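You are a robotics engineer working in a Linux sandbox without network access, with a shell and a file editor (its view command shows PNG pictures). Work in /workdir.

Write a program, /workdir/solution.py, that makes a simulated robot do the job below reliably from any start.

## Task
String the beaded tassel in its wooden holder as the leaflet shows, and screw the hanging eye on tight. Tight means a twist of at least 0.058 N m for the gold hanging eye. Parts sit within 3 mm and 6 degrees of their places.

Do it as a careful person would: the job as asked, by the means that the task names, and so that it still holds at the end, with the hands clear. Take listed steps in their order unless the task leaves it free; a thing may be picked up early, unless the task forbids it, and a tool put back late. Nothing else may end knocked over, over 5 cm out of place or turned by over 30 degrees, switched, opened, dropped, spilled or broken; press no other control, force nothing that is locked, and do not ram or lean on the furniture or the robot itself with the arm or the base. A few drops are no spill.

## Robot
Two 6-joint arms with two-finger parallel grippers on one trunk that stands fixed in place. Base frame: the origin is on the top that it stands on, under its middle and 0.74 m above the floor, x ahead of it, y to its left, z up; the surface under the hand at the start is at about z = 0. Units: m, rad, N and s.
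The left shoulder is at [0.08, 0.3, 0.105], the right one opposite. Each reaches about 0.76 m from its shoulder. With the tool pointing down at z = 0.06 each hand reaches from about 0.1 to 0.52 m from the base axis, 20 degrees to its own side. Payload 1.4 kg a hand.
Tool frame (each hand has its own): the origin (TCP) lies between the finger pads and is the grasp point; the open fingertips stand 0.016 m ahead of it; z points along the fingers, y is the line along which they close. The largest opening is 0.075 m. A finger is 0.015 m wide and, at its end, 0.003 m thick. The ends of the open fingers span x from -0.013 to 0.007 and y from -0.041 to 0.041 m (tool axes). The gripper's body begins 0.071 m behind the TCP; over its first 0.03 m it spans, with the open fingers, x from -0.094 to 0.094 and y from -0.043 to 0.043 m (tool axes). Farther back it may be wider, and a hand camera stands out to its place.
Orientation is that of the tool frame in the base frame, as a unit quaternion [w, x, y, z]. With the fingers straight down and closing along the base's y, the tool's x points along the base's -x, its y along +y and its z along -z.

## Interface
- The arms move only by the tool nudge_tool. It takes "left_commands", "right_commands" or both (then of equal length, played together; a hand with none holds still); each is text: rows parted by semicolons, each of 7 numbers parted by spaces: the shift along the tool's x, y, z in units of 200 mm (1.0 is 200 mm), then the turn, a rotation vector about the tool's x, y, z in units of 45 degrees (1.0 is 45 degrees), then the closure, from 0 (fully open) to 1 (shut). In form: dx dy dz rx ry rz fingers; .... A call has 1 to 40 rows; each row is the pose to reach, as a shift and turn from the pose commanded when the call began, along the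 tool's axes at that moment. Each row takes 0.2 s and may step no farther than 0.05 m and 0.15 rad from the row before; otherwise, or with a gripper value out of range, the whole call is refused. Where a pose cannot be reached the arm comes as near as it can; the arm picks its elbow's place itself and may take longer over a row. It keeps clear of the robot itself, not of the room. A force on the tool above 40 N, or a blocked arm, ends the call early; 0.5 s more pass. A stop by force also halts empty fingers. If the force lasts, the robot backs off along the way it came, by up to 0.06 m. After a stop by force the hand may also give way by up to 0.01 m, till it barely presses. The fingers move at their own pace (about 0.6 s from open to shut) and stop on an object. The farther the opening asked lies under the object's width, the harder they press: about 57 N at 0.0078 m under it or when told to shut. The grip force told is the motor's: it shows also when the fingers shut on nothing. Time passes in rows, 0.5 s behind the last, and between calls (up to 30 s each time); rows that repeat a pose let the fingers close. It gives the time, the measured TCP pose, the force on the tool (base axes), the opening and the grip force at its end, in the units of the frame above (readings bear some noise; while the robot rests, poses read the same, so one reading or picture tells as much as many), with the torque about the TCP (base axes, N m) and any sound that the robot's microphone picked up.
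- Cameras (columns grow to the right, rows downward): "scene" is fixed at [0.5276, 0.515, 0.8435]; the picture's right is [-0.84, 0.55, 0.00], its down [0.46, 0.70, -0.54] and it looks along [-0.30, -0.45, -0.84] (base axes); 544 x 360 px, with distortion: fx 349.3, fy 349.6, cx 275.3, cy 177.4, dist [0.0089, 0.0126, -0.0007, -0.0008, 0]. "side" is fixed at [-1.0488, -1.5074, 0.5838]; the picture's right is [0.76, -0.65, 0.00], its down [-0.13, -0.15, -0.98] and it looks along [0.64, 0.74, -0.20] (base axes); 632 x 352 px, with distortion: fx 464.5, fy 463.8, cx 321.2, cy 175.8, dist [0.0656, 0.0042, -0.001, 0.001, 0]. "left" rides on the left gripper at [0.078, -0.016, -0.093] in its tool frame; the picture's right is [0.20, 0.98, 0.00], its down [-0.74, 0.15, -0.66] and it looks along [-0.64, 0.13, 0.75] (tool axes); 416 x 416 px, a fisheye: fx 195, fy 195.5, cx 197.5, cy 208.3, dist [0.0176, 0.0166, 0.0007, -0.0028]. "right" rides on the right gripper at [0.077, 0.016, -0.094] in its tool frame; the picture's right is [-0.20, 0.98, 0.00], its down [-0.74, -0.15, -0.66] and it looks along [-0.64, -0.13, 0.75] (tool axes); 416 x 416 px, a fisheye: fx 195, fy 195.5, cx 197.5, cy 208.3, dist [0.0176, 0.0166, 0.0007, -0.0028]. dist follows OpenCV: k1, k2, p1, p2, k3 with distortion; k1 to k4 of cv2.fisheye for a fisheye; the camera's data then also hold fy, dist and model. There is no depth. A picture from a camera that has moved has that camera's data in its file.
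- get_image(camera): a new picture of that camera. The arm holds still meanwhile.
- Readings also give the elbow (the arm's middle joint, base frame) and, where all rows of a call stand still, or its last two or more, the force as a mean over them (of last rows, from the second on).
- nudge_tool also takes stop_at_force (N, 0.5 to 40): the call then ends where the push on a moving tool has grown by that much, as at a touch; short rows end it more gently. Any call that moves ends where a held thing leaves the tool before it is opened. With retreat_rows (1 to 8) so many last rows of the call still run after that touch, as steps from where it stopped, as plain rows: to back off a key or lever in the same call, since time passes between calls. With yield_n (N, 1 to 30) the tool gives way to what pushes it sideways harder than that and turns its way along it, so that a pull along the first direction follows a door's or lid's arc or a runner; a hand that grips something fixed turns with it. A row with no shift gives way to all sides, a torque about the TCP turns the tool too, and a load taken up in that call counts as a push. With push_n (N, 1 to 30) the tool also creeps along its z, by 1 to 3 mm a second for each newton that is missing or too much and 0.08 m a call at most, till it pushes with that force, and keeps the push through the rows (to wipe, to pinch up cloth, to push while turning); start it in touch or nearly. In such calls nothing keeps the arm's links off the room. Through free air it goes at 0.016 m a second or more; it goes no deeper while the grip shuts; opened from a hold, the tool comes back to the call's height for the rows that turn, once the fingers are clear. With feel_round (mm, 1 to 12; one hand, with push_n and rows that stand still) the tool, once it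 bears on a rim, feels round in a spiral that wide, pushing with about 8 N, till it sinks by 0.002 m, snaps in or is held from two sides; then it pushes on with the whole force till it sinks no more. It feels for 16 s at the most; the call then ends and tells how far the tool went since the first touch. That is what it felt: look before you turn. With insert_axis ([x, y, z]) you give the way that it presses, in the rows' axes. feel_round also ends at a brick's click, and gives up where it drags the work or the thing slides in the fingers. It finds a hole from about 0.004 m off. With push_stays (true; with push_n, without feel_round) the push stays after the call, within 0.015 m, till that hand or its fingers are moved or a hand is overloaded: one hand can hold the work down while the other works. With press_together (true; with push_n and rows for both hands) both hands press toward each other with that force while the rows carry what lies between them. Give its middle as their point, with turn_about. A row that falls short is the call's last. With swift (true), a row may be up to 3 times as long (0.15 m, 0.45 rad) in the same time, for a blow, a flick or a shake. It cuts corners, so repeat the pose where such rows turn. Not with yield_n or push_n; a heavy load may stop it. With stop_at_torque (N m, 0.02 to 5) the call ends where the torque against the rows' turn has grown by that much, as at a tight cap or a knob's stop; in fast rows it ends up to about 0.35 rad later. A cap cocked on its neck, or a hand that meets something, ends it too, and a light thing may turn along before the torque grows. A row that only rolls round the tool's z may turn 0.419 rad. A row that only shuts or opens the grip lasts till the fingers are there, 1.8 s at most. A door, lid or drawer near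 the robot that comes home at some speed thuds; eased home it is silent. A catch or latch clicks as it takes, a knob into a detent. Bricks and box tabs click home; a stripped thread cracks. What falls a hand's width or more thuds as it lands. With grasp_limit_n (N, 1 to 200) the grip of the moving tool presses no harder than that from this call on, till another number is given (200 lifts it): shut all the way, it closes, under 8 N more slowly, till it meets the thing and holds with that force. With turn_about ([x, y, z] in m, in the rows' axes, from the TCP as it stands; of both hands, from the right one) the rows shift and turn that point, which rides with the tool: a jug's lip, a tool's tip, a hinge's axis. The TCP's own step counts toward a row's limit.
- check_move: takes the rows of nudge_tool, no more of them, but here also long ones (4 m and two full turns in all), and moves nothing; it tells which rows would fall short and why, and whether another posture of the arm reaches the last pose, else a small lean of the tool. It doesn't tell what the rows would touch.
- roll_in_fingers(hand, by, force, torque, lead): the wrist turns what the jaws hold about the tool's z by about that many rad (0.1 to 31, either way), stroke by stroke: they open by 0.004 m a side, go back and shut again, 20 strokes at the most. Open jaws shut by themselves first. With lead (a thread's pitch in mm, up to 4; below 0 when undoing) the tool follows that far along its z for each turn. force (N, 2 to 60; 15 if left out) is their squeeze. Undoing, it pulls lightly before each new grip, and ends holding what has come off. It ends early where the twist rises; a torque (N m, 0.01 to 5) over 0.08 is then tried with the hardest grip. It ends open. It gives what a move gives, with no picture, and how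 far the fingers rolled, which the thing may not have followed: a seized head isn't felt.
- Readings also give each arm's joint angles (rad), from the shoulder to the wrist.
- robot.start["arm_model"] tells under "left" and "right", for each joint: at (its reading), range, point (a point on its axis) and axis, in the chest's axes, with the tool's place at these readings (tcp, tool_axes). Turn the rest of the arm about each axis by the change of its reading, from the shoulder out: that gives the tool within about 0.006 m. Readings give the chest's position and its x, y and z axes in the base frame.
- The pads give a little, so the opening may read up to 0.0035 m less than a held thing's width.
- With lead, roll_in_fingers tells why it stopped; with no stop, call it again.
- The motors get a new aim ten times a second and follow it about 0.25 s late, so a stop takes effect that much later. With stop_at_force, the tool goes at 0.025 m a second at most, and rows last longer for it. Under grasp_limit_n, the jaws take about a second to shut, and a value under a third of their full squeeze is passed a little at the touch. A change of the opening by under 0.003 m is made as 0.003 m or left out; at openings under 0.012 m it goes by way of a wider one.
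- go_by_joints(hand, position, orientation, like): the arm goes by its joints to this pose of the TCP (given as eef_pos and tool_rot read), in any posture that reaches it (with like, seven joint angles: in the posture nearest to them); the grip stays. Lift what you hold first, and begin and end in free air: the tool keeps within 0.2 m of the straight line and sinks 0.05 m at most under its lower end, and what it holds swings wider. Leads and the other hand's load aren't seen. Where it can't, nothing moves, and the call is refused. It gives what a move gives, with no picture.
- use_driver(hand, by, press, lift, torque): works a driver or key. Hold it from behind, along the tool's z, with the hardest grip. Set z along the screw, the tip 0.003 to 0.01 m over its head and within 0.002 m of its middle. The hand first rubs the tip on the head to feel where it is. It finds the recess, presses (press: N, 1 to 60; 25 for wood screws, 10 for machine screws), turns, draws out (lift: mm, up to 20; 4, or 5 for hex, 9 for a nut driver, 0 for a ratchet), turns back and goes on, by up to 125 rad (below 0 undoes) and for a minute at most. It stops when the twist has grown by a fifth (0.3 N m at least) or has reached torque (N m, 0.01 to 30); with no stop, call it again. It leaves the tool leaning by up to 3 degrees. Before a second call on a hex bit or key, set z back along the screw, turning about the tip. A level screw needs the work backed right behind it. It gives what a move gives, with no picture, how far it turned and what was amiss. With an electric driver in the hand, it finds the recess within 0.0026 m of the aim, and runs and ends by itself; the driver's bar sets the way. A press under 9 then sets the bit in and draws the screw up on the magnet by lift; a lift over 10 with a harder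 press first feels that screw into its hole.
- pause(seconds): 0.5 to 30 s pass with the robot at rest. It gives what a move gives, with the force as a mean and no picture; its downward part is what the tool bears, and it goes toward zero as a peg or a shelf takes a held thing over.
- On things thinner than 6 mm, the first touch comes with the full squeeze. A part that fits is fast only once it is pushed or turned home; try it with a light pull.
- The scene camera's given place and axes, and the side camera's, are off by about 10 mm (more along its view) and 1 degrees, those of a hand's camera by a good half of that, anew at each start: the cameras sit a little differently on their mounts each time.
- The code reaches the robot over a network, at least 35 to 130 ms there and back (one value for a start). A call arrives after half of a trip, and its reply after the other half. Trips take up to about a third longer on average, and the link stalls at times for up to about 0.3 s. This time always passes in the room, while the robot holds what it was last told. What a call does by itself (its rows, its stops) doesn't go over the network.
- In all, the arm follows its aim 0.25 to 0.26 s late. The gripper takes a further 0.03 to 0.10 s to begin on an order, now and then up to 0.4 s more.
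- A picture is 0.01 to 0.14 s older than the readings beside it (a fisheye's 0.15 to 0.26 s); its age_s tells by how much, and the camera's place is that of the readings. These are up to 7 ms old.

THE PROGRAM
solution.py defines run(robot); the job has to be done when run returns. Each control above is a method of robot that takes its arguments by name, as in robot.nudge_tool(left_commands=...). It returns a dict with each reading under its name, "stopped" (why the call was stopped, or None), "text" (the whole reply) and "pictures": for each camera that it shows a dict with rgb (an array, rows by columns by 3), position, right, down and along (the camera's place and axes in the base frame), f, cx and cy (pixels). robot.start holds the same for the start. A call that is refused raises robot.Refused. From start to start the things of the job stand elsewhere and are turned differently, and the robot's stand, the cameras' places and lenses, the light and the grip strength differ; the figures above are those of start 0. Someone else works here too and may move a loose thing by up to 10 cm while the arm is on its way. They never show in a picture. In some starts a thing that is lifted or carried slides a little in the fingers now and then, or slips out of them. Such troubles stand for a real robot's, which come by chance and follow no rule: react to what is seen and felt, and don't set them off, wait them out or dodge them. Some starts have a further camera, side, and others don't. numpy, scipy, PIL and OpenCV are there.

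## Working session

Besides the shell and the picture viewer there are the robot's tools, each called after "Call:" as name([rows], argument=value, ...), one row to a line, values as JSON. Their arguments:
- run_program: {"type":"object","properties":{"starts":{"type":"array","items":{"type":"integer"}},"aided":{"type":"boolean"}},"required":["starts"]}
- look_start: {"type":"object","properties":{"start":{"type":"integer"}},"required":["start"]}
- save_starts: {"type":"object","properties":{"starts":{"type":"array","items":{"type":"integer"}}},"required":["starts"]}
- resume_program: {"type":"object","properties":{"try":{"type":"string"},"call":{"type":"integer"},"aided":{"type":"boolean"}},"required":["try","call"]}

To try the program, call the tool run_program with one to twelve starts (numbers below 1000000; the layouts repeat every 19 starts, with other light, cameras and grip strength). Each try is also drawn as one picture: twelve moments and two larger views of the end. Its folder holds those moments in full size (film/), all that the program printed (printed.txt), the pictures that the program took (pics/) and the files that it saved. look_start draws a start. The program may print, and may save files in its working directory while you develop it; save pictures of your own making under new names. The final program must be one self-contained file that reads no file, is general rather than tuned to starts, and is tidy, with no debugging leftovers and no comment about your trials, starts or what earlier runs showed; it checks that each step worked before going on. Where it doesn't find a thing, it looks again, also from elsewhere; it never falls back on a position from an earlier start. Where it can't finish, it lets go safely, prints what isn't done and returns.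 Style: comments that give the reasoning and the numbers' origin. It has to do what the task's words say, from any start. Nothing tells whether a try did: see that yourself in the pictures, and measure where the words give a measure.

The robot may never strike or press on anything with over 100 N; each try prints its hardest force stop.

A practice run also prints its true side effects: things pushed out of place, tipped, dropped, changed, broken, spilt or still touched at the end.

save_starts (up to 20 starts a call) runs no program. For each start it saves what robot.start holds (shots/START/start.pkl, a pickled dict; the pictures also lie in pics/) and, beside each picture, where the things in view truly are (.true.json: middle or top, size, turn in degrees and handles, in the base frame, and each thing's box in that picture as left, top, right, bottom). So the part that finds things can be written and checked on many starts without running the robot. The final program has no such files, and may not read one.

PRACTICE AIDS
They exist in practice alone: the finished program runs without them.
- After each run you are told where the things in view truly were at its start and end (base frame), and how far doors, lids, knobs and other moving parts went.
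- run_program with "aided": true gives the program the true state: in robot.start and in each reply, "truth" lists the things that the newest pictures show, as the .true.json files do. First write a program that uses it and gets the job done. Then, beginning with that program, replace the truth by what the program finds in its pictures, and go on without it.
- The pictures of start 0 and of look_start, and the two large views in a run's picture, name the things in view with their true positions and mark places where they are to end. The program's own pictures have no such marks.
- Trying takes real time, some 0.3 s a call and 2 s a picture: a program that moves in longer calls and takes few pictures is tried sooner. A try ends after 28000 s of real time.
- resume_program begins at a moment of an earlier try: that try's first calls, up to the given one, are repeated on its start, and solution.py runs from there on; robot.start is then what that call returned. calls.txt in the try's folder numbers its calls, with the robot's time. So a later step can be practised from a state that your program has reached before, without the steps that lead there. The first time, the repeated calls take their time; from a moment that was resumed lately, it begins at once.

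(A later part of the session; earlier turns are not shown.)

```bash
cd /workdir/dev; cat p4_hand.py p5_scene.py
```

```text
# ---------------------------------------------------------------- the hands

OPEN = 0.075
# Per joint, in rad: how far the command has to lead to overcome friction, and the play in the gear.
FRICTION = np.array([8.5, 9.0, 21.0, 17.5, 17.0, 17.5]) * 1e-3
FRICTION_PER_LOAD = np.array([0, 1.5, 0, 0, 0, 0]) * 1e-3  # per N m: only the shoulder's load varies much
DROOP = np.array([0, -3.5, -3.5, 0, 0, 0]) * 1e-3
BACKLASH = np.array([0.11, 0.05, 0.0, 0.06, 0.13, 0.18]) * DEG
JERK = np.array([2, 3, 5, 3, 2.5, 3]) * 1e-3  # by how much a joint misses a small step
LINK_MASS = np.array([1.24, 0.85, 0.46, 0.9])  # kg: upper arm, forearm, wrist link, gripper
# An arm's flaws: six joint offsets, the give of the three pitch joints per N m, the camera's shift and turn on
# the gripper, and the shift and tilt of the arm's foot on the table.
USUAL_FLAWS = np.concatenate([np.zeros(6), np.full(3, 0.09 * DEG), np.zeros(11)])
FLAW_SPREAD = np.concatenate([np.array([0.7, 1.2, 1.2, 2, 2, 2.5]) * DEG, np.full(3, 0.05 * DEG), np.full(3, 6 * MM),
                              np.full(3, 0.6 * DEG), np.full(3, 5 * MM), np.full(2, 1.2 * DEG)])


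class Trouble(Exception):
    """A step failed in a way that the program cannot mend."""


def fingertips(gap):
    """The last 16 mm of the fingers: wedges, straight on the camera's side. Their outline calibrates the camera."""
    half, pieces = gap / 2 / MM, []
    for side in (1, -1):
        pieces.append(block((16, -4.8, 6, side * half, side * (half + 2.7)),
                            (0, -19.1, 6.3, side * half, side * (half + 5.4)), tint="black"))
        pieces[-1].cut[4:] = True
    return pieces


@functools.lru_cache(maxsize=None)
def gripper(gap_mm):
    """Fingers, rail and motor in the tool's axes."""
    pieces = fingertips(gap_mm * MM)
    for side in (1, -1):
        inner, ribs = side * gap_mm / 2, [side * (gap_mm / 2 + thick) for thick in (5.4, 6.5, 22, 23.5)]
        pieces.append(block((0, -19.1, 6.3, inner, ribs[0]), (-14, -31, 6.5, inner, ribs[1])))
        pieces.append(block((-14, -31, 6.5, inner, ribs[1]), (-47, -62, 7, inner, ribs[2]),
                            (-70, -94, 7.5, inner, ribs[3])))
    motor = revolve([(31, -170), (31, -90)], count=12).points - 44 * MM * X
    return pieces + [block((-63, -94, 8, -43, 43), (-90, -94, 8, -43, 43)), Piece(motor)]


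class Hand:
    """An arm with its gripper and camera. `links` are the joints' true angles, `q` those that the motors read."""

    def __init__(self, robot, name):
        self.robot, self.name = robot, name
        self.arm = Kinematics(robot.start["arm_model"][name], np.array(robot.start["chest position"]))
        self.flaws = USUAL_FLAWS.copy()
        self.play = np.zeros(6)
        self.extra_lead = np.zeros((3, 6))  # what friction lately took beyond the table, by way of motion
        self.q = self.other = self.mount = self.load = None
        self.read(robot.start)
        self.aim, self.closure = self.reading, 0.0

    def read(self, reply):
        w, *xyz = reply[self.name + "_tool_rot"]
        self.reading = Pose(np.array(reply[self.name + "_eef_pos"]), Rotation.from_quat([*xyz, w]).as_matrix())
        q = self.arm.inverse(self.reading.at, self.reading.axes)  # finer than the joint readings
        if self.q is not None:
            self.play = np.clip(self.play + q - self.q, -BACKLASH, BACKLASH)
        self.q, self.gap = q, reply[self.name + "_finger_gap"]
        self.force, self.torque = (np.array(reply[f"{self.name}_{key}"]) for key in ("force", "torque"))

    def weight(self, q):
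        """Gravity's torque on each joint."""
        points = self.arm.chain(q)[0]
        out = (points * level(self.arm.side * q[..., :1])).sum(-1)
        middles = (out[..., :-1] + out[..., 1:]) / 2
        torque = np.zeros(q.shape)
        for k in range(3):
            torque[..., k + 1] = 9.81 * ((middles[..., k:] - out[..., k:k + 1]) @ LINK_MASS[k:])
        return torque

    def bend(self, q, flaws):
        return flaws[:6] + self.weight(q) * np.concatenate([[0], flaws[6:9], [0, 0]])

    def camera(self, flaws):
        """The camera's pose in the tool's axes."""
        return Pose(self.mount.at + flaws[9:12], turn(flaws[12:15]) @ self.mount.axes)

    def foot(self, flaws):
        """The move that takes the arm from where it is said to stand to where it stands."""
        tilt = turn([*flaws[18:], 0])
        return Pose(self.arm.base + flaws[15:18] - tilt @ self.arm.base, tilt)

    def place(self, links, flaws=None):
        """The tool's true pose, or poses, at these angles."""
        return self.foot(self.flaws if flaws is None else flaws) @ Pose(*self.arm.forward(links))

    @property
    def links(self):
        return self.q - self.play + self.bend(self.q, self.flaws)

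    @property
    def tool(self):
        return self.place(self.links)

    def balls(self, links):
        """The arm, the camera and its stalk, and what is held, as balls: their centres and their radii."""
        (points, axes), foot = self.arm.chain(links), self.foot(self.flaws)
        riding = [(88, 18 * self.arm.side, -100, 20), (55, 12 * self.arm.side, -105, 9), (25, 0, -112, 9)]
        riding = np.array(riding, float) * MM
        if self.load:
            held = np.array(self.load.kind.balls) * MM
            riding = np.vstack([riding, np.column_stack([self.load.pose(held[:, :3]), held[:, 3]])])
        share = np.linspace(0, 1, 6)[1:, None]
        arm = [points[..., k:k + 1, :] * (1 - share) + points[..., k + 1:k + 2, :] * share for k in (1, 0)]
        centres = [points[..., -1:, :] + riding[:, :3] @ np.swapaxes(axes, -1, -2), points[..., 3:4, :]] + arm
        return foot(np.concatenate(centres, -2)), np.concatenate([riding[:, 3], np.full(11, 42 * MM)])

    def solve(self, pose):
        local = self.foot(self.flaws).inverse() @ pose
        return self.arm.inverse(local.at, local.axes)

    def slack(self, links):
        return self.arm.slack(links - self.flaws[:6])

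    def lead(self, q, way):
        """How far beyond q the command has to lie for joints that move this way (-1, 0 or 1) to end at q."""
        friction = FRICTION + FRICTION_PER_LOAD * abs(self.weight(q))
        return DROOP + way * friction + self.extra_lead[way, np.arange(6)]

    def rows(self, poses):
        steps = [self.aim.inverse() @ pose for pose in poses]
        numbers = [(*step.at / 0.2, *turn_vector(step.axes) / (45 * DEG), self.closure) for step in steps]
        return {self.name + "_commands": "; ".join(" ".join(f"{value:.6f}" for value in row) for row in numbers)}

    def send(self, poses, closure=None, **options):
        """Command the poses, with rows put in between where a step is too long. Returns why it stopped, if it did."""
        self.closure = self.closure if closure is None else closure
        rows, last = [], self.aim
        for pose in poses:
            shift, spin = pose.at - last.at, turn_vector(pose.axes @ last.axes.T)
            count = int(max(length(shift) / 0.048, length(spin) / 0.145)) + 1
            rows += [Pose(last.at + shift * k / count, turn(spin * k / count) @ last.axes)
                     for k in range(1, count + 1)]
            last = pose
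        for first in range(0, len(rows), 40):
            reply = self.robot.nudge_tool(**self.rows(rows[first:first + 40]), **options)
            self.aim = rows[first:first + 40][-1]
            self.read(reply)
            self.other.read(reply)
            # Friction leaves the tool 15 mm from its command at most; beyond that the robot has cut the move short.
            if reply["stopped"] or length(self.reading.at - self.aim.at) > 25 * MM:
                self.rest()
                return reply["stopped"] or "fell short"
        return None

    def rest(self):
        """Command the pose where the hand stands. After a stop this is how to know the command again."""
        *xyz, w = Rotation.from_matrix(self.reading.axes).as_quat()
        self.aim = self.reading
        self.read(self.robot.go_by_joints(hand=self.name, position=list(self.aim.at), orientation=[w, *xyz],
                                          like=list(np.insert(self.q, 2, 0.0))))

    def drive(self, path, closure=None, **options):
        """Go through true joint angles, a row each. Each joint is led by its friction the way that it moves."""
        last, q, way, poses = self.links, self.q, np.zeros(6, int), []
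        for links in path:
            moves = abs(links - last) > 1e-3
            way = np.where(moves, np.sign(links - last), way).astype(int)
            last = np.where(moves, links, last)
            q = np.where(moves, last - self.bend(last - self.flaws[:6], self.flaws) + BACKLASH * way, q)
            poses.append(Pose(*self.arm.forward(q + self.lead(q, way))))
        stopped = self.send(poses + poses[-1:], closure, **options)
        if not stopped and abs(q - self.q).max() < 0.02:  # beyond that something was in the way
            self.extra_lead[way, np.arange(6)] += np.clip(q - self.q, -0.008, 0.008) * abs(way) * 0.8
            self.extra_lead = np.clip(self.extra_lead, -0.012, 0.012)
        return stopped

    def sweep(self, corners, closure=None):
        """Go briskly through the corners, straight in joint space, easing in and out."""
        path = []
        for start, goal in zip([self.links] + corners[:-1], corners):
            points = self.arm.chain(np.linspace(start, goal, 8))[0][:, -1]
            count = int(max(length(np.diff(points, axis=0)).sum() / 0.028, length(goal - start) / 0.09)) + 2
            path += [start + (goal - start) * (1 - math.cos(math.pi * k / count)) / 2 for k in range(1, count + 1)]
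        return self.drive(path, closure)

    def line(self, goal, step=0.012):
        """Joint angles along the straight way to a pose."""
        start = self.tool
        shift, spin = goal.at - start.at, turn_vector(goal.axes @ start.axes.T)
        count = int(max(length(shift), length(spin) * 0.15) / step) + 1
        share = np.arange(1, count + 1)[:, None] / count
        return self.solve(Pose(start.at + share * shift, turn(share * spin) @ start.axes))

    def home_in(self, point, target, within=0.3 * MM):
        """Bring a point of the tool over the target. Each joint that moves adds its jerk, so only two do."""
        for _ in range(4):
            miss, rates = (target - self.tool(point))[:2], self.arm.jacobian(self.links, point)
            if length(miss) < within:
                break
            steps = np.zeros((15, 6))
            for step, pair in zip(steps, map(list, itertools.combinations(range(6), 2))):
                step[pair] = np.linalg.lstsq(rates[:2, pair], miss, rcond=None)[0]
            moves = steps @ rates.T
            cost = (length(moves[:, :2] - miss) * 3 + length((steps != 0) * JERK * length(rates[:2].T))
                    + 0.3 * abs(moves[:, 2]) + 0.03 * length(moves[:, 3:5]))
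            self.drive([self.links + steps[cost.argmin()]])

    def allowed(self, path):
        """Whether the robot would follow this path, which it does not where it comes too near to itself."""
        path = np.asarray(path)[np.unique(np.linspace(0, len(path) - 1, 24).astype(int))]
        poses = [Pose(*self.arm.forward(links - self.bend(links, self.flaws))) for links in path]
        try:
            reply = self.robot.check_move(**self.rows(poses))
        except self.robot.Refused:
            return False
        return self.name + " hand would fall short" not in reply

    def grip(self, gap, force=None):
        """Open the fingers to the gap, or shut them with the force."""
        options = {} if force is None else {"grasp_limit_n": force}
        self.send([self.aim] * 3, float(np.clip(1 - gap / OPEN, 0, 1)), **options)

    def look(self):
        """A picture, with the camera where the calibration puts it and the hands marked as hiding things."""
        view = View(self.robot.get_image(camera=self.name)["pictures"][self.name])
        if self.mount is None:
            self.mount = self.reading.inverse() @ view.camera
        view.hand, view.q, view.play = self, self.q, self.play
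        view.camera = self.tool @ self.camera(self.flaws)
        view.blockers = [(hand.tool, gripper(round(hand.gap / MM))) for hand in (self, self.other)]
        return view


# ---------------------------------------------------------------- what stands where

TIP_POINTS = np.array([[0, 39, 16], [0, -39, 16]]) * MM  # of the open fingers
LYING = np.array([[0.0, 0, 1], [1, 0, 0], [0, 1, 0]])  # a part's axis along the base's x


@dataclass(eq=False)
class Sighting:
    view: View
    kind: Kind
    pose: Pose  # in the camera's axes, so that it gains from every later calibration
    worth: float

    def on_table(self):
        """The pose where the line of sight meets the part's height: better than its apparent size tells."""
        pose, eye = self.view.camera @ self.pose, self.view.camera.at
        return Pose(eye + (pose.at - eye) * (self.kind.height - eye[2]) / (pose.at[2] - eye[2]), pose.axes)


@dataclass(eq=False)
class Thing:
    kind: Kind
    pose: Pose
    sightings: list = field(default_factory=list)
    gone: bool = False  # taken or moved: its old place still serves the calibration

    @property
    def worth(self):
        return sum(sighting.worth for sighting in self.sightings)


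def colour_masks(view):
    image = cv2.GaussianBlur(view.image, (0, 0), 0.7)
    light = image.mean(-1)
    warm, yellow = ((image[..., k] - image[..., k + 1]) / (3 * light + 0.15) for k in (0, 1))
    grey = (abs(warm) < 0.06) & (abs(yellow) < 0.06)
    # Each bound lies about halfway between that colour's values and the nearest other's.
    return {"gold": (yellow > 0.09) & (warm > 0) & (warm < 0.75 * yellow), "red": warm > 0.25,
            "green": (warm < -0.08) & (yellow > 0.06), "white": grey & (light > 1.25), "black": grey & (light < 0.5),
            "wood": (yellow > 0.05) & (warm > 0.8 * yellow) & (warm < 0.25), "table": grey & (abs(light - 0.9) < 0.4)}


def on_bench(at):
    return -0.05 < at[0] < 0.62 and -0.45 < at[1] < 0.62


def recognise(view, masks, kind, centre, area):
    """Try one kind of part on a blob of its colour."""
    at = view.on_level(centre, kind.height)
    distance = length(at - view.camera.at)
    if not on_bench(at) or distance > 0.6:
        return None
    if kind is EYE:
        guesses = [Pose(at, about(UP, yaw) @ LYING) for yaw in np.arange(8) * math.pi / 4]
        guesses = [guess.shifted(-5 * MM * guess.axes[:, 2]) for guess in guesses]
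    else:
        guesses = [Pose(at, about(UP, yaw)) for yaw in (np.arange(4) * math.pi / 4 if kind is HOLDER else [0.0])]
    body = guesses[0](np.concatenate([piece.points for piece in kind.shape if piece.tint == kind.tint]))
    full = cv2.contourArea(cv2.convexHull(np.float32(view.project(body))))
    if not (0.2 if kind is WHITE else 0.35) < area / max(full, 1) < 1.6:  # a white bead's shady side is grey
        return None
    reach = float(np.clip(round(0.25 * math.sqrt(full)), 3, 12))
    tilt = np.array([1.5, 1.5, 20 if len(guesses) > 1 else 1.5]) * DEG
    best = None
    for guess in guesses:
        fit = view.fit(kind.shape, guess, 0.08 * distance, tilt, (reach, (reach + 2) // 2, 2, 2))
        # By its apparent size it has to be about as far off as the table is.
        score = fit.support - 1.5 * abs(math.log(length(fit.pose.at - view.camera.at) / distance))
        if fit.seen > 0.6 and score > 0.55 and (best is None or score > best[0]):
            best = score, fit
    if best is None:
        return None
    score, fit = best
    # A real part has table round it; its likeness on the leaflet has paper.
    points, normals, tints = view.outline(kind.shape, fit.pose)
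    points, normals = fit.pose(points[tints == kind.tint]), normals[tints == kind.tint]
    around = (view.project(points) + 3.5 * normals)[view.visible(points, 4 * MM)]
    if len(around) < 6 or view.sample(np.float32(masks["table"]), around).mean() < 0.4:
        return None
    worth = (score - 0.5) * 2 * fit.seen * min(1, math.sqrt(full) / 25)
    return Sighting(view, kind, view.camera.inverse() @ fit.pose, worth)


def detect(view, kinds):
    """The parts that stand on the table in a picture."""
    masks, found = colour_masks(view), []
    for tint in sorted({kind.tint for kind in kinds}):
        _, _, stats, centres = cv2.connectedComponentsWithStats(np.uint8(masks[tint]))
        for area, centre in zip(stats[1:, cv2.CC_STAT_AREA], centres[1:]):
            if area > 20 and view.visible(view.on_level(centre[None], 10 * MM))[0]:
                tries = [recognise(view, masks, kind, centre, area) for kind in kinds if kind.tint == tint]
                found += sorted(filter(None, tries), key=lambda sighting: sighting.worth)[-1:]
    return found


class Scene:
    """The map of the table. The same sightings calibrate the arms, whose readings are some degrees off."""

    def __init__(self, hands):
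        self.hands, self.views, self.things, self.tips = hands, [], [], {}
        self.kinds = list(KINDS)  # those that may still stand on the table
        self.leaflet = None

    def find_fingertips(self, view):
        hand = view.hand
        tool, view.blockers = view.camera @ hand.camera(hand.flaws).inverse(), view.blockers[1:]
        fit = view.fit(fingertips(hand.gap), tool, 6 * MM, 0.6 * DEG, (14, 8, 4, 2, 2))
        view.blockers.insert(0, (fit.pose, gripper(round(hand.gap / MM))))
        if fit.support > 0.7:
            self.tips.setdefault(hand, []).append(view.camera.local(fit.pose(TIP_POINTS)))

    def note(self, view, gate=12 * MM):
        """Enter what a picture shows, and return those things."""
        self.views.append(view)
        return [self.enter(sighting, gate) for sighting in detect(view, self.kinds)]

    def enter(self, sighting, gate):
        pose = sighting.on_table()
        gate += 0.02 * length(sighting.pose.at)
        same = [thing for thing in self.standing(sighting.kind) if length(thing.pose.at - pose.at) < gate]
        if not same:
            same = [Thing(sighting.kind, pose)]
            self.things.append(same[0])
        same[0].sightings.append(sighting)
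        return same[0]

    def regroup(self, gate):
        sightings = [sighting for thing in self.things for sighting in thing.sightings]
        self.things = []
        for sighting in sorted(sightings, key=lambda sighting: -sighting.worth):
            self.enter(sighting, gate)

    def standing(self, kind):
        """What may be parts of this kind, the surest first."""
        return sorted((thing for thing in self.things if thing.kind is kind and not thing.gone),
                      key=lambda thing: -thing.worth)

    def cameras(self, hand, views, flaws):
        q, play = np.array([view.q for view in views]), np.array([view.play for view in views])
        tool, mount = hand.place(q - play + hand.bend(q, flaws), flaws), hand.camera(flaws)
        return tool.at + tool.axes @ mount.at, tool.axes @ mount.axes

    def calibrate(self, rounds=2):
        """Adjust both arms' flaws and the things' places till all lines of sight agree."""
        things = [thing for thing in self.things if len(thing.sightings) > 1]
        each = len(USUAL_FLAWS)
        count = 2 * each + 2 * len(things)
        for _ in range(rounds):
            knowledge, pull = np.eye(count), np.zeros(count)  # in units of FLAW_SPREAD, and of m for the places
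            for number, hand in enumerate(self.hands):
                own = slice(each * number, each * (number + 1))
                pull[own] = (USUAL_FLAWS - hand.flaws) / FLAW_SPREAD
                rates, misses = self.misses(hand, things, own, count)
                weight = np.repeat(1 / (1 + (misses ** 2).sum(1) / 6), 3)
                knowledge += rates.T * weight @ rates
                pull -= rates.T * weight @ misses.ravel()
            step = np.linalg.solve(knowledge, pull)
            for hand, change in zip(self.hands, step[:2 * each].reshape(2, -1)):
                hand.flaws = hand.flaws + change * FLAW_SPREAD
            for thing, change in zip(things, step[2 * each:].reshape(-1, 2)):
                thing.pose = thing.pose.shifted([*change, 0])
        for hand in self.hands:
            views = [view for view in self.views if view.hand is hand]
            for view, at, axes in zip(views, *self.cameras(hand, views, hand.flaws)) if views else ():
                view.camera = Pose(at, axes)

    def misses(self, hand, things, own, count):
        """By how many standard deviations one hand's sightings miss their things, and the derivatives of that."""
        pairs = [(k, sighting) for k, thing in enumerate(things) for sighting in thing.sightings
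                 if sighting.view.hand is hand]
        tips = np.median(self.tips[hand], axis=0)
        which = np.array([k for k, _ in pairs], int)
        places = np.array([thing.pose.at for thing in things]).reshape(-1, 3)[which]
        seen = np.array([sighting.pose.at for _, sighting in pairs]).reshape(-1, 3)
        distance, sight = length(seen)[:, None], unit(seen)
        across = np.hypot(0.5 * MM, 0.002 * distance)  # the gears' play, and 0.4 px

        def miss(flaws, shift):
            fingers = (hand.camera(flaws).local(TIP_POINTS) - tips) / (0.3 * MM)
            if not pairs:
                return fingers
            at, axes = self.cameras(hand, [sighting.view for _, sighting in pairs], flaws)
            local = apply(np.swapaxes(axes, 1, 2), places + shift - at)
            size = np.log(length(local)[:, None] / distance) / 0.08  # the apparent size tells little
            return np.vstack([(unit(local) - sight) * distance / across + sight * size, fingers])

        base = miss(hand.flaws, 0)
        rates = np.zeros(base.shape + (count,))
        rates[..., own] = np.stack([miss(hand.flaws + 1e-3 * step, 0) - base for step in np.diag(FLAW_SPREAD)], -1) / 1e-3
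        for axis, step in enumerate((X, Y)):
            rates[np.arange(len(pairs)), :, count - 2 * (len(things) - which) + axis] = (miss(hand.flaws, 1e-5 * step) - base)[:-2] / 1e-5
        return rates.reshape(-1, count), base

    def find_leaflet(self):
        """Find the 0.42 m long foot of the bright card on a plan of the table, and put a wedge there."""
        cell = 5 * MM
        plan = np.stack(np.meshgrid(np.arange(0.2, 0.9, cell), np.arange(-0.7, 0.8, cell), [0.0], indexing="ij"), -1)
        spots = plan.reshape(-1, 3)
        total, count = np.zeros(len(spots)), np.full(len(spots), 0.5)
        for view in self.views:
            clear = view.visible(spots)
            light = view.sample(view.image.min(-1), view.project(plan[:, :, 0])).ravel()
            total += clear * np.clip(light - 1, 0, 0.4)
            count += clear
        bright = np.float32(total / count).reshape(plan.shape[:2])
        best = -1.0, None
        for yaw in np.arange(-40, 41, 2) * DEG:
            behind, along, _ = np.moveaxis(np.insert(np.mgrid[-50:51, -50:51].transpose(1, 2, 0), 2, 0, -1) * cell
                                           @ about(UP, yaw), -1, 0)
            near = (abs(behind) < 0.02) & (abs(along) < 0.21)
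            match = cv2.filter2D(bright, -1, np.float32(near * np.sign(behind)) / near.sum())
            if match.max() > best[0]:
                best = match.max(), Pose(spots[match.argmax()], about(UP, yaw))
        self.leaflet = Piece(best[1](block((0, 0, 190, -215, 215), (265, 70, 190, -215, 215)).points))
        return best
```

```bash
cd /workdir/dev; cat p6_plan.py p7_job.py dbg.py e8.py dv.py
```

```text
# ---------------------------------------------------------------- getting about

# The scene camera's mast stands between the arms.
MAST = [(0, 0, 20, 52), (0, 0, 70, 45)] + [(-0.15 * z, 0, z, 25) for z in range(110, 600, 35)]
# The gripper as balls, for the other arm to keep away from.
GRIPPER_BALLS = ([(0, y, 2, 17) for y in (-34, -12, 12, 34)] + [(-12, y, -28, 26) for y in (-36, 0, 36)]
                 + [(x, y, -66, 36) for x in (-14, -70) for y in (-34, 0, 34)] + [(-44, 0, z, 38) for z in (-105, -140)])
ROOM = 20 * MM  # kept free round the arms on their way: they cut corners, and the map is good to some mm only
JOINT_COST = np.array([1, 1, 1, 0.6, 0.4, 0.2])


def placed(balls, pose):
    balls = np.array(balls, float) * MM
    return np.column_stack([pose(balls[:, :3]), balls[:, 3]])


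class Planner:
    def __init__(self, scene):
        self.scene = scene
        self.built = np.zeros((0, 4))  # the tassel as far as it stands
        self.random = np.random.default_rng(0)

    def obstacles(self, hand, without, alone):
        balls = [placed(thing.kind.balls, thing.pose) for thing in self.scene.things
                 if not thing.gone and thing.worth > 0.6 and thing not in without]
        balls += [placed(MAST, Pose(np.zeros(3)))] + ([] if self in without else [self.built])
        balls.append(placed([(0, 0, z, 55) for z in (-75, -25)], Pose(hand.other.arm.base)))
        if not alone:
            balls += [np.column_stack(hand.other.balls(hand.other.links)), placed(GRIPPER_BALLS, hand.other.tool)]
        return np.vstack(balls)

    def clearance(self, hand, links, gap, without=(), alone=False, floor=True):
        """The room round the hand and its arm in each posture; below zero where a joint cannot go there."""
        room = np.full(len(links), -1.0)
        fine = hand.slack(links) > 0.045  # friction makes the command lead by up to 0.04 rad
        if not fine.any():
            return room
        tool, (centres, radii) = hand.place(links[fine]), hand.balls(links[fine])
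        balls, pieces = self.obstacles(hand, without, alone), gripper(round(gap / MM))
        local = (balls[:, :3] - tool.at[:, None]) @ tool.axes
        corners = tool.at[:, None] + np.vstack([piece.points for piece in pieces]) @ np.swapaxes(tool.axes, 1, 2)
        rooms = [piece.distance(local) - balls[:, 3] for piece in pieces]
        rooms.append((length(centres[:, :, None] - balls[:, :3]) - balls[:, 3]).min(-1) - radii)
        rooms.append(corners[:, 0 if floor else 16:, 2])  # without the floor, the fingertips may touch the table
        rooms.append((centres[..., 2] - radii)[:, :3 if not floor else None])
        # The robot itself keeps its camera some 0.1 m from the axis of the arm's foot.
        foot = centres[:, :1] - hand.arm.base
        rooms.append(np.hypot(length(foot[..., :2]), np.maximum(foot[..., 2], 0)) - 75 * MM)
        if self.scene.leaflet:
            rooms += [self.scene.leaflet.distance(corners), self.scene.leaflet.distance(centres) - radii]
        room[fine] = np.concatenate(rooms, axis=1).min(1)
        return room

    def route(self, hand, goal):
        """Corners of a short free way in joint space. Random postures serve as waypoints; only ways tried are checked."""
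        ends = np.array([hand.links, goal])
        at_ends = np.maximum(self.clearance(hand, ends, hand.gap), -0.03)

        def free(links):
            # Near its ends the way needs no more room than they have.
            away = length((links[:, None] - ends) * JOINT_COST)
            needed = np.minimum(ROOM, (at_ends - 1.5 * MM + 0.04 * away).min(1))
            return (self.clearance(hand, links, hand.gap) > needed) | (away.min(1) < 0.02)

        def between(a, b):
            return np.linspace(a, b, int(length((b - a) * JOINT_COST) / 0.03) + 2)

        for count, spread in ((0, 0), (300, 0.25), (500, 0.45)):
            drawn = (ends[0] + np.clip(self.random.uniform(-0.3, 1.3, (count, 1)), 0, 1) * (ends[1] - ends[0])
                     + self.random.normal(0, spread, (count, 6)) * self.random.uniform(0.3, 1.3, (count, 1)))
            nodes = np.vstack([ends, drawn[free(drawn)][:120]]) if count else ends
            cost = length((nodes[:, None] - nodes) * JOINT_COST) + 0.15  # a corner costs time, too
            checked = set()
            for _ in range(400):
                distance, before = dijkstra(cost, indices=1, return_predecessors=True)
                if np.isinf(distance[0]):
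                    break
                way = [0]
                while way[-1] != 1:
                    way.append(before[way[-1]])
                legs = list(zip(way, way[1:]))
                blocked = next((leg for leg in legs if leg not in checked
                                and not free(between(*nodes[list(leg)])).all()), None)
                checked.update(legs[:legs.index(blocked)] if blocked else legs)
                if not blocked:
                    if hand.allowed(np.vstack([between(*nodes[list(leg)]) for leg in legs])):
                        return list(nodes[way[1:]])
                    blocked = max(legs, key=lambda leg: cost[leg])
                cost[blocked] = cost[blocked[::-1]] = np.inf
        return None

    def travel(self, hand, goal, gap=None):
        """Go there. Returns whether the hand arrived."""
        corners = self.route(hand, goal)
        return corners is not None and not hand.sweep(corners, None if gap is None else 1 - gap / OPEN)


# ---------------------------------------------------------------- the job

# Postures (degrees) that keep the whole hand above the skirt's rod. Between them, the two hand cameras see each
# place within reach twice, and every joint turns, which the calibration needs.
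SURVEY = np.array([[-30, -15, 85, 80, 90, 50], [-10, -15, 85, 80, 105, -40], [20, -10, 85, 80, 105, -100],
                   [40, -20, 90, 80, 90, 0], [50, -20, 90, 80, 75, 50], [20, -5, 80, 80, 75, 100]]) * DEG
PARK = np.array([-10, -20, 85, 75, 90, 0]) * DEG
HOVER = 45 * MM
HEADINGS = np.arange(-180, 180, 10) * DEG
SEAT = 5 * MM  # the floor of the holder's cup


@dataclass
class Load:
    kind: Kind
    pose: Pose  # in the tool's axes


def grasp_pose(thing, heading, lean):
    """The tool's pose that has the part between the middles of the pads. The arguments may be arrays."""
    axes = tool_axes(heading, lean)
    lowest = np.maximum(16 * np.cos(lean) + 6 * np.sin(lean), 16 * np.cos(lean) - 4.8 * np.sin(lean)) * MM
    if thing.kind is SKIRT:
        return Pose(thing.pose([0, 0, 0.112]) - apply(axes, np.array([-2, 0, 8]) * MM), axes)
    # The tips reach 7 mm under the part's middle, or nearly to the table. A pad's middle line runs 21 degrees
    # off the tool's z, from the middle of the tip.
    under = min(7 * MM, thing.pose.at[2] - 0.7 * MM)
    along = 16 * MM - (under - lowest + 16 * MM * np.cos(lean)) / np.cos(lean - 21 * DEG) * math.cos(21 * DEG)
    point = np.stack([0.6 * MM - (16 * MM - along) * math.tan(21 * DEG), 0 * along, along], -1)
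    at = thing.pose.at - apply(axes, point)
    at[..., 2] = thing.pose.at[2] - under + lowest
    return Pose(at, axes)


def upright_poses(load, at, yaws):
    """The tool's poses that hold the load upright at this place, turned about its axis by each of the yaws."""
    axes = about(UP, yaws) @ load.axes.T
    return Pose(at - axes @ load.at, axes)


class Job:
    def __init__(self, robot):
        self.robot = robot
        self.hands = left, right = Hand(robot, "left"), Hand(robot, "right")
        left.other, right.other = right, left
        self.scene = Scene(self.hands)
        self.planner = Planner(self.scene)
        self.holder = self.skirt = None
        self.strung = []

    def survey(self):
        for hand in self.hands:
            # Straight up first, as the skirt may stand close by. Higher up the wrist has to lean outward.
            start = hand.tool
            hand.drive([hand.solve(Pose(start.at + rise * UP, about(-Y, 4 * (rise - 0.02)) @ start.axes))
                        for rise in np.arange(1, 8) * 0.02])
            hand.sweep([PARK])
        for hand in self.hands:
            for posture in SURVEY:
                hand.sweep([posture])
                view = hand.look()
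                self.scene.find_fingertips(view)
                self.scene.note(view, 40 * MM)
            hand.sweep([PARK])
        for gate in (25, 12):
            self.scene.calibrate(4)
            self.scene.regroup(gate * MM)
        self.scene.calibrate()
        self.scene.find_leaflet()
        self.holder = self.scene.standing(HOLDER)[0]

    def watch(self, hand):
        """Take a picture and learn from it."""
        view = hand.look()
        things = self.scene.note(view)
        self.scene.calibrate()
        return view, things

    def goal(self, kind):
        """Where a part's origin is when it is about to go in or on, and where it is let go."""
        if kind is SKIRT:
            seated = np.array([*self.holder.pose.at[:2], SEAT + SKIRT.height])
            return seated + 50 * MM * UP, seated
        tip = self.skirt([0, 0, ROD_TIP])
        return tip + (kind.height + 12 * MM) * UP, tip - 30 * MM * UP

    def deliveries(self, hand, kind, load, gap):
        """The cost of each way to turn about the tassel's axis when bringing a load there, and the postures."""
        above, below = (hand.solve(upright_poses(load, at, HEADINGS)) for at in self.goal(kind))
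        room = np.minimum(*(self.planner.clearance(hand, links, gap, (self.planner, self.holder), alone=True, floor=False)
                            for links in (above, below)))
        cost = abs(above[:, 4] - math.pi / 2) + 0.5 * abs(above[:, 5]) + 4 * np.maximum(0.15 - hand.slack(above), 0)
        return np.where(room > 10 * MM, cost, np.inf), above

    def grasps(self, thing):
        """Ways to take a part, the best first: (cost, hand, heading, lean). From 10 on, it cannot be delivered so."""
        found, gap = [], self.opening(thing.kind)
        for hand, lean in itertools.product(self.hands, np.arange(-10, 36, 5) * DEG):
            poses = grasp_pose(thing, HEADINGS, np.full(len(HEADINGS), lean))
            low, high = hand.solve(poses), hand.solve(poses.shifted(HOVER * UP))
            room = np.minimum(*(self.planner.clearance(hand, links, gap, [thing], alone=True, floor=False)
                                for links in (low, high)))
            if room.max() < 4 * MM:
                continue
            load = Pose(poses.at[0], poses.axes[0]).inverse() @ Pose(thing.pose.at)
            onward = min(self.deliveries(hand, thing.kind, load, gap)[0].min(), 10)
            cost = (onward + abs(lean - 22 * DEG) + 0.5 * abs(low[:, 4] - math.pi / 2) + 0.3 * abs(low[:, 5])
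                    + 100 * np.maximum(15 * MM - room, 0) + 3 * np.maximum(0.2 - hand.slack(low), 0))
            found += [(cost[k], hand, HEADINGS[k], lean) for k in np.flatnonzero(room > 4 * MM)]
        return sorted(found, key=lambda grasp: grasp[0])

    @staticmethod
    def opening(kind):
        return 30 * MM if kind is SKIRT else 2 * kind.radius + 18 * MM

    def make_way(self, hand):
        if length(hand.links - PARK) > 0.2:
            self.planner.travel(hand, PARK)

    def pick(self, kind):
        for _ in range(4):
            thing = self.scene.standing(kind)[0]
            for cost, hand, heading, lean in self.grasps(thing)[:5]:
                print(kind.name, hand.name, 'cost %.2f heading %.0f lean %.0f' % (cost, heading / DEG, lean / DEG))
                self.make_way(hand.other)
                hand.grip(self.opening(kind))
                if self.planner.travel(hand, hand.solve(grasp_pose(thing, heading, lean).shifted(HOVER * UP))):
                    break
            for height in (15 * MM, 0):
                view, things = self.watch(hand)
                if thing not in things:
                    print('not seen')
                    thing.gone = True
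                    break
                seen = Thing(kind, thing.sightings[-1].on_table())
                print('  seen-map', (seen.pose.at - thing.pose.at) / MM)
                goal = grasp_pose(seen, heading, lean).shifted(height * UP)
                hand.drive(hand.line(goal))
                print('  miss', (hand.tool.at - goal.at) / MM)
            else:
                hand.grip(0, 15)
                hand.load = Load(kind, hand.tool.inverse() @ Pose(seen.pose.at))
                print('  gap', hand.gap / MM, self.robot.last[hand.name + '_finger_force'], hand.load.pose.at / MM)
                thing.gone = True
                hand.drive(hand.line(hand.tool.shifted((60 * MM if kind is SKIRT else HOVER) * UP)))
                view = hand.look()
                fit = self.fit_load(hand, view)
                print('  in hand', hand.gap / MM, fit.support, fit.seen, hand.tool.local(fit.pose.at) / MM, fit.pose.axes[:2, 2] / DEG, tr(self.robot, kind, fit.pose.at))
                return hand

    def fit_load(self, hand, view):
        return view.fit(hand.load.kind.shape, hand.tool @ hand.load.pose, 2.5 * MM, 3 * DEG)

    def observe(self, hand, target, stringer):
        """Post the other hand where its camera sees the target from the side."""
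        watcher, found = hand.other, []
        heading, lean, back = (grid.ravel() for grid in np.meshgrid(HEADINGS, np.array([40, 50, 60]) * DEG, [0.09, 0.11, 0.14]))
        axes = tool_axes(heading, lean)
        links = watcher.solve(Pose(target - back[:, None] * unit(axes @ -watcher.mount.at * (1, 1, 1)) + 0.015 * UP, axes))
        keep = hand.q
        hand.q = stringer - hand.bend(stringer, hand.flaws)
        room = self.planner.clearance(watcher, links, OPEN)
        hand.q = keep
        across = abs(np.sin(heading - bearing(-hand.place(stringer).axes[:, 0])))
        cost = np.where(room > 25 * MM, 10 * back - 2 * across + 0.3 * abs(links[:, 4] - math.pi / 2) + abs(lean - 45 * DEG), np.inf)
        for k in np.argsort(cost)[:4]:
            print('  watcher', heading[k] / DEG, lean[k] / DEG, back[k], across[k], cost[k])
            watcher.grip(OPEN)
            if self.planner.travel(watcher, links[k]):
                return

    def compare(self, hand, point, shape, guess, spot):
        """From both cameras: the way from a point of the load to a spot on something else, and both things' axes."""
        knowledge, pull = np.zeros((3, 3, 3)), np.zeros((3, 3))
        for looker in self.hands:
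            view = looker.look()
            load = self.fit_load(hand, view)
            view.blockers.append((load.pose, hand.load.kind.shape))
            fixed = view.fit(shape, guess, 3 * MM, 1.5 * DEG)
            sight = unit(fixed.pose(spot) - view.camera.at)
            spread = load.spread_at(point) + fixed.spread_at(spot) + np.outer(sight, sight) * (4 * MM) ** 2
            values = fixed.pose(spot) - load.pose(point), load.pose.axes[:, 2], fixed.pose.axes[:, 2]
            swap = np.cross(np.eye(3), UP)
            spreads = spread, *(swap.T @ fit.spread[3:, 3:] @ swap + (0.3 * DEG) ** 2 * np.eye(3) for fit in (load, fixed))
            for k in range(3):
                knowledge[k] += np.linalg.inv(spreads[k])
                pull[k] += np.linalg.solve(spreads[k], values[k])
            print('    [%d] %s load %.2f/%.2f' % (view.n, looker.name[0], load.support, load.seen), values[1][:2] / DEG, 'fixed %.2f/%.2f' % (fixed.support, fixed.seen), values[2][:2] / DEG, 'd', values[0] / MM, 'tip', fixed.pose(spot) / MM)
        way, axis, other = np.linalg.solve(knowledge, pull[..., None])[..., 0]
        print('   way', way / MM, 'tilt', axis[:2] / DEG, other[:2] / DEG, tr(self.robot, hand.load.kind, hand.tool.at), tr(self.robot, SKIRT, None))
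        return way, unit(axis), unit(other)

    def align(self, hand, point, shape, guess, spot, above, within):
        for attempt in range(6):
            way, axis, other = self.compare(hand, point, shape, guess, spot)
            held = hand.load.pose(point)
            target = hand.tool(held) + way + above * UP
            if length(way[:2]) < within and abs(way[2] + above) < 2 * MM:
                return way
            if abs(way[2] + above) > 1.5 * MM or length(way[:2]) > 3 * MM:
                hand.drive(hand.line(hand.tool.shifted(way + above * UP), 0.004))
            hand.home_in(held, target)
            print('   moved', (hand.tool(held) - target) / MM)
        return way

    def lower(self, hand, depth, step=0.004):
        goal = hand.tool.shifted(-depth * UP)
        hand.drive(hand.line(goal, step))
        print('   lowered %.0f' % (depth / MM), (hand.tool.at - goal.at) / MM, hand.force)
        return hand.tool.at[2] - goal.at[2]

    def seat_skirt(self):
        hand = self.pick(SKIRT)
        cost, above = self.deliveries(hand, SKIRT, hand.load.pose, hand.gap)
        self.observe(hand, self.holder.pose.at + 0.04 * UP, above[cost.argmin()])
        print(self.planner.travel(hand, above[cost.argmin()]))
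        way = self.align(hand, -SKIRT.height * UP, HOLDER.shape, self.holder.pose, 26 * MM * UP, 6 * MM, 0.7 * MM)
        self.lower(hand, 10 * MM - way[2])
        self.compare(hand, -SKIRT.height * UP, HOLDER.shape, self.holder.pose, 26 * MM * UP)
        self.lower(hand, 28 * MM)
        self.compare(hand, -SKIRT.height * UP, HOLDER.shape, self.holder.pose, 26 * MM * UP)
        hand.grip(30 * MM)
        hand.load = None
        self.skirt = Pose(self.goal(SKIRT)[1])
        self.planner.built = placed(SKIRT.balls, self.skirt)
        self.scene.kinds.remove(SKIRT)
        hand.drive(hand.line(hand.tool.shifted(-0.05 * unit(hand.tool.axes[:, 2] * (1, 1, 0)) + 0.02 * UP)))
        hand.look()
        print(tr(self.robot, SKIRT, None))

    def string(self, kind):
        hand = self.pick(kind)
        cost, above = self.deliveries(hand, kind, hand.load.pose, hand.gap)
        self.observe(hand, self.skirt([0, 0, ROD_TIP]), above[cost.argmin()])
        print(self.planner.travel(hand, above[cost.argmin()]))
        top = 39 + sum(2 * part.height for part in self.strung) / MM
        rod = [revolve([(2, top + 8), (2, 158)], "gold", count=16)]
        rod[0].cut[:16] = True
        args = hand, -kind.height * UP, rod, self.skirt, ROD_TIP * UP
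        way = self.align(*args, 3 * MM, 0.5 * MM)
        self.lower(hand, 6 * MM - way[2], 0.002)
        way = self.compare(*args)[0]
        self.lower(hand, min(60 * MM, ROD_TIP - top * MM - 1 * MM) - way[2])
        self.compare(*args)
        hand.grip(self.opening(kind))
        hand.load = None
        self.strung.append(kind)
        self.planner.built = np.vstack([self.planner.built, placed([(0, 0, top + kind.height / MM, kind.radius / MM)], self.skirt)])
        hand.drive(hand.line(hand.tool.shifted(-0.04 * unit(hand.tool.axes[:, 2] * (1, 1, 0)) + 0.03 * UP)))
        hand.look()
        print(tr(self.robot, kind, self.skirt.at), tr(self.robot, SKIRT, None))
import pickle as _pk
np.set_printoptions(precision=2,suppress=True,linewidth=190)
class Rec:
    """Records pictures and replies of a development run."""
    def __init__(s,robot): s.r=robot; s.start=robot.start; s.Refused=robot.Refused; s.log=[]; s.last=robot.start; s.truth=robot.start.get('truth'); s.n=0; s.tag=''
    def __getattr__(s,name):
        def call(**kw):
            r=getattr(s.r,name)(**kw); s.n+=1
            if r.get('truth'): s.truth=r['truth']
            if name=='get_image': s.log.append(dict(n=s.n,tag=s.tag,cam=kw['camera'],pic=r['pictures'][kw['camera']],truth=r.get('truth'),read={k:v for k,v in s.last.items() if k not in('pictures','truth','text')}))
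            elif 'time' in r:
                s.last=r
                if r.get('stopped'): print('   [%d] STOP'%s.n,r['stopped'][:200])
                for line in r['text'].split('\n'):
                    if 'sound' in line.lower() or 'hear' in line.lower(): print('   [%d]'%s.n,line[:200])
            return r
        return call
    def true(s,name,near=None):
        T=[t for t in s.truth if name in t['name']]
        if near is not None: T.sort(key=lambda t:np.linalg.norm(np.array(t['centre'])-near))
        return T[0] if T else None
    def save(s,**kw): _pk.dump(dict(log=s.log,start=s.start,**kw),open('log.pkl','wb'))
_look=Hand.look
def _logged_look(self):
    v=_look(self); e=self.robot.log[-1]; e.update(q=self.q,play=self.play,gap=self.gap,oq=self.other.q,oplay=self.other.play,ogap=self.other.gap,flaws=self.flaws,oflaws=self.other.flaws,mount=(self.mount.at,self.mount.axes)); v.n=self.robot.n; return v
Hand.look=_logged_look
def report(robot,scene):
    T=robot.start.get('truth') or []
    for th in scene.things:
        if th.gone: continue
        c=[t for t in T if t['name']==th.kind.name]; off=th.pose([0,0,0.0095]) if th.kind is EYE else th.pose.at
        print('  %-17s n=%d w=%.1f'%(th.kind.name,len(th.sightings),th.worth),th.pose.at[:2]*1e3,min(((off-t['centre'])[:2]*1e3 for t in c),key=length) if c else '')
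def tr(robot,kind,near):
    t=robot.true(kind.name,near) if robot.truth else None
    return t and 'TRUE %s tilt %s yaw %s'%(t['centre'],t['tilt'],t['yaw'])
def run(robot):
    robot=Rec(robot); job=Job(robot)
    try:
        job.survey(); job.seat_skirt(); job.string(CAP); job.string(MOULD)
    finally: robot.save()
import glob,json,pickle,os,sys
for _f in sorted(glob.glob('/workdir/dev/p[0-9]_*.py')): exec(compile(open(_f).read(),_f,'exec'))
from cam import sheet,crop,plot
from PIL import Image
from scipy.optimize import least_squares
np.set_printoptions(precision=2,suppress=True,linewidth=190)
def pic(path):
    path=path[:-4] if path.endswith('.png') else path
    d=json.load(open(path+'.json')); d['rgb']=np.array(Image.open(path+'.png').convert('RGB')); return d
def show(v,items,centre=None,half=40,scale=5,gain=130):
    """items: list of (shape,pose) or arrays of points"""
    im=(np.clip(v.image*gain/255,0,1)**0.8*255).astype(np.uint8)
    if centre is None: centre=v.project(items[0][1].at)
    elif len(centre)==3: centre=v.project(np.array(centre))
    out=crop(im,centre[0],centre[1],half,scale); cols=[(0,255,255),(255,0,255),(0,255,0),(255,128,0)]
    for k,it in enumerate(items):
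        if isinstance(it,tuple):
            sh=[Piece(p.points,p.tint or 'black',p.cut) for p in it[0]]
            P=it[1](v.outline(sh,it[1])[0])
        else: P=np.atleast_2d(it)
        if not len(P): continue
        vis=v.visible(P)
        for u,ok in zip((v.project(P)-centre+half)*scale-0.5,vis):
            if abs(u).max()<5000: cv2.circle(out,tuple(np.round(u*4).astype(int)),4 if ok else 0,cols[k%4] if ok else (255,255,0),-1,cv2.LINE_AA,2)
    return out
def load_run(run):
    d=pickle.load(open(glob.glob(f'/workdir/runs/{run}*/log.pkl')[0],'rb')); return d
import types,time
def replay(run,nominal=True):
    """hands and views of a logged run"""
    d=load_run(run); rb=types.SimpleNamespace(start=d['start']); H={h:Hand(rb,h) for h in('left','right')}; H['left'].other,H['right'].other=H['right'],H['left']; views=[]
    for e in d['log']:
        h=H[e['cam']]; o=h.other; h.q,h.play,h.gap,o.q,o.play,o.gap=(e[k] for k in('q','play','gap','oq','oplay','ogap')); h.mount=Pose(*e['mount'])
        if not nominal: h.flaws,o.flaws=e['flaws'],e['oflaws']
        rb.get_image=lambda camera:{'pictures':{camera:e['pic']}}; v=h.look(); v.e=e; v.n=e['n']; v.tool=h.tool; views.append(v)
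    return d,list(H.values()),views
def report(T,scene):
    for th in scene.things:
        if th.gone: continue
        c=[t for t in T if t['name']==th.kind.name]; off=th.pose([0,0,0.009]) if th.kind is EYE else th.pose.at
        e=min(((off-t['centre'])[:2]*1e3 for t in c),key=length) if c else th.pose.at[:2]*1e3
        print('  %s n%d w%.1f %s'%(th.kind.name.split()[-1 if 'bead' not in th.kind.name else 0],len(th.sightings),th.worth,np.round(e,1)),end=';')
    print()
```

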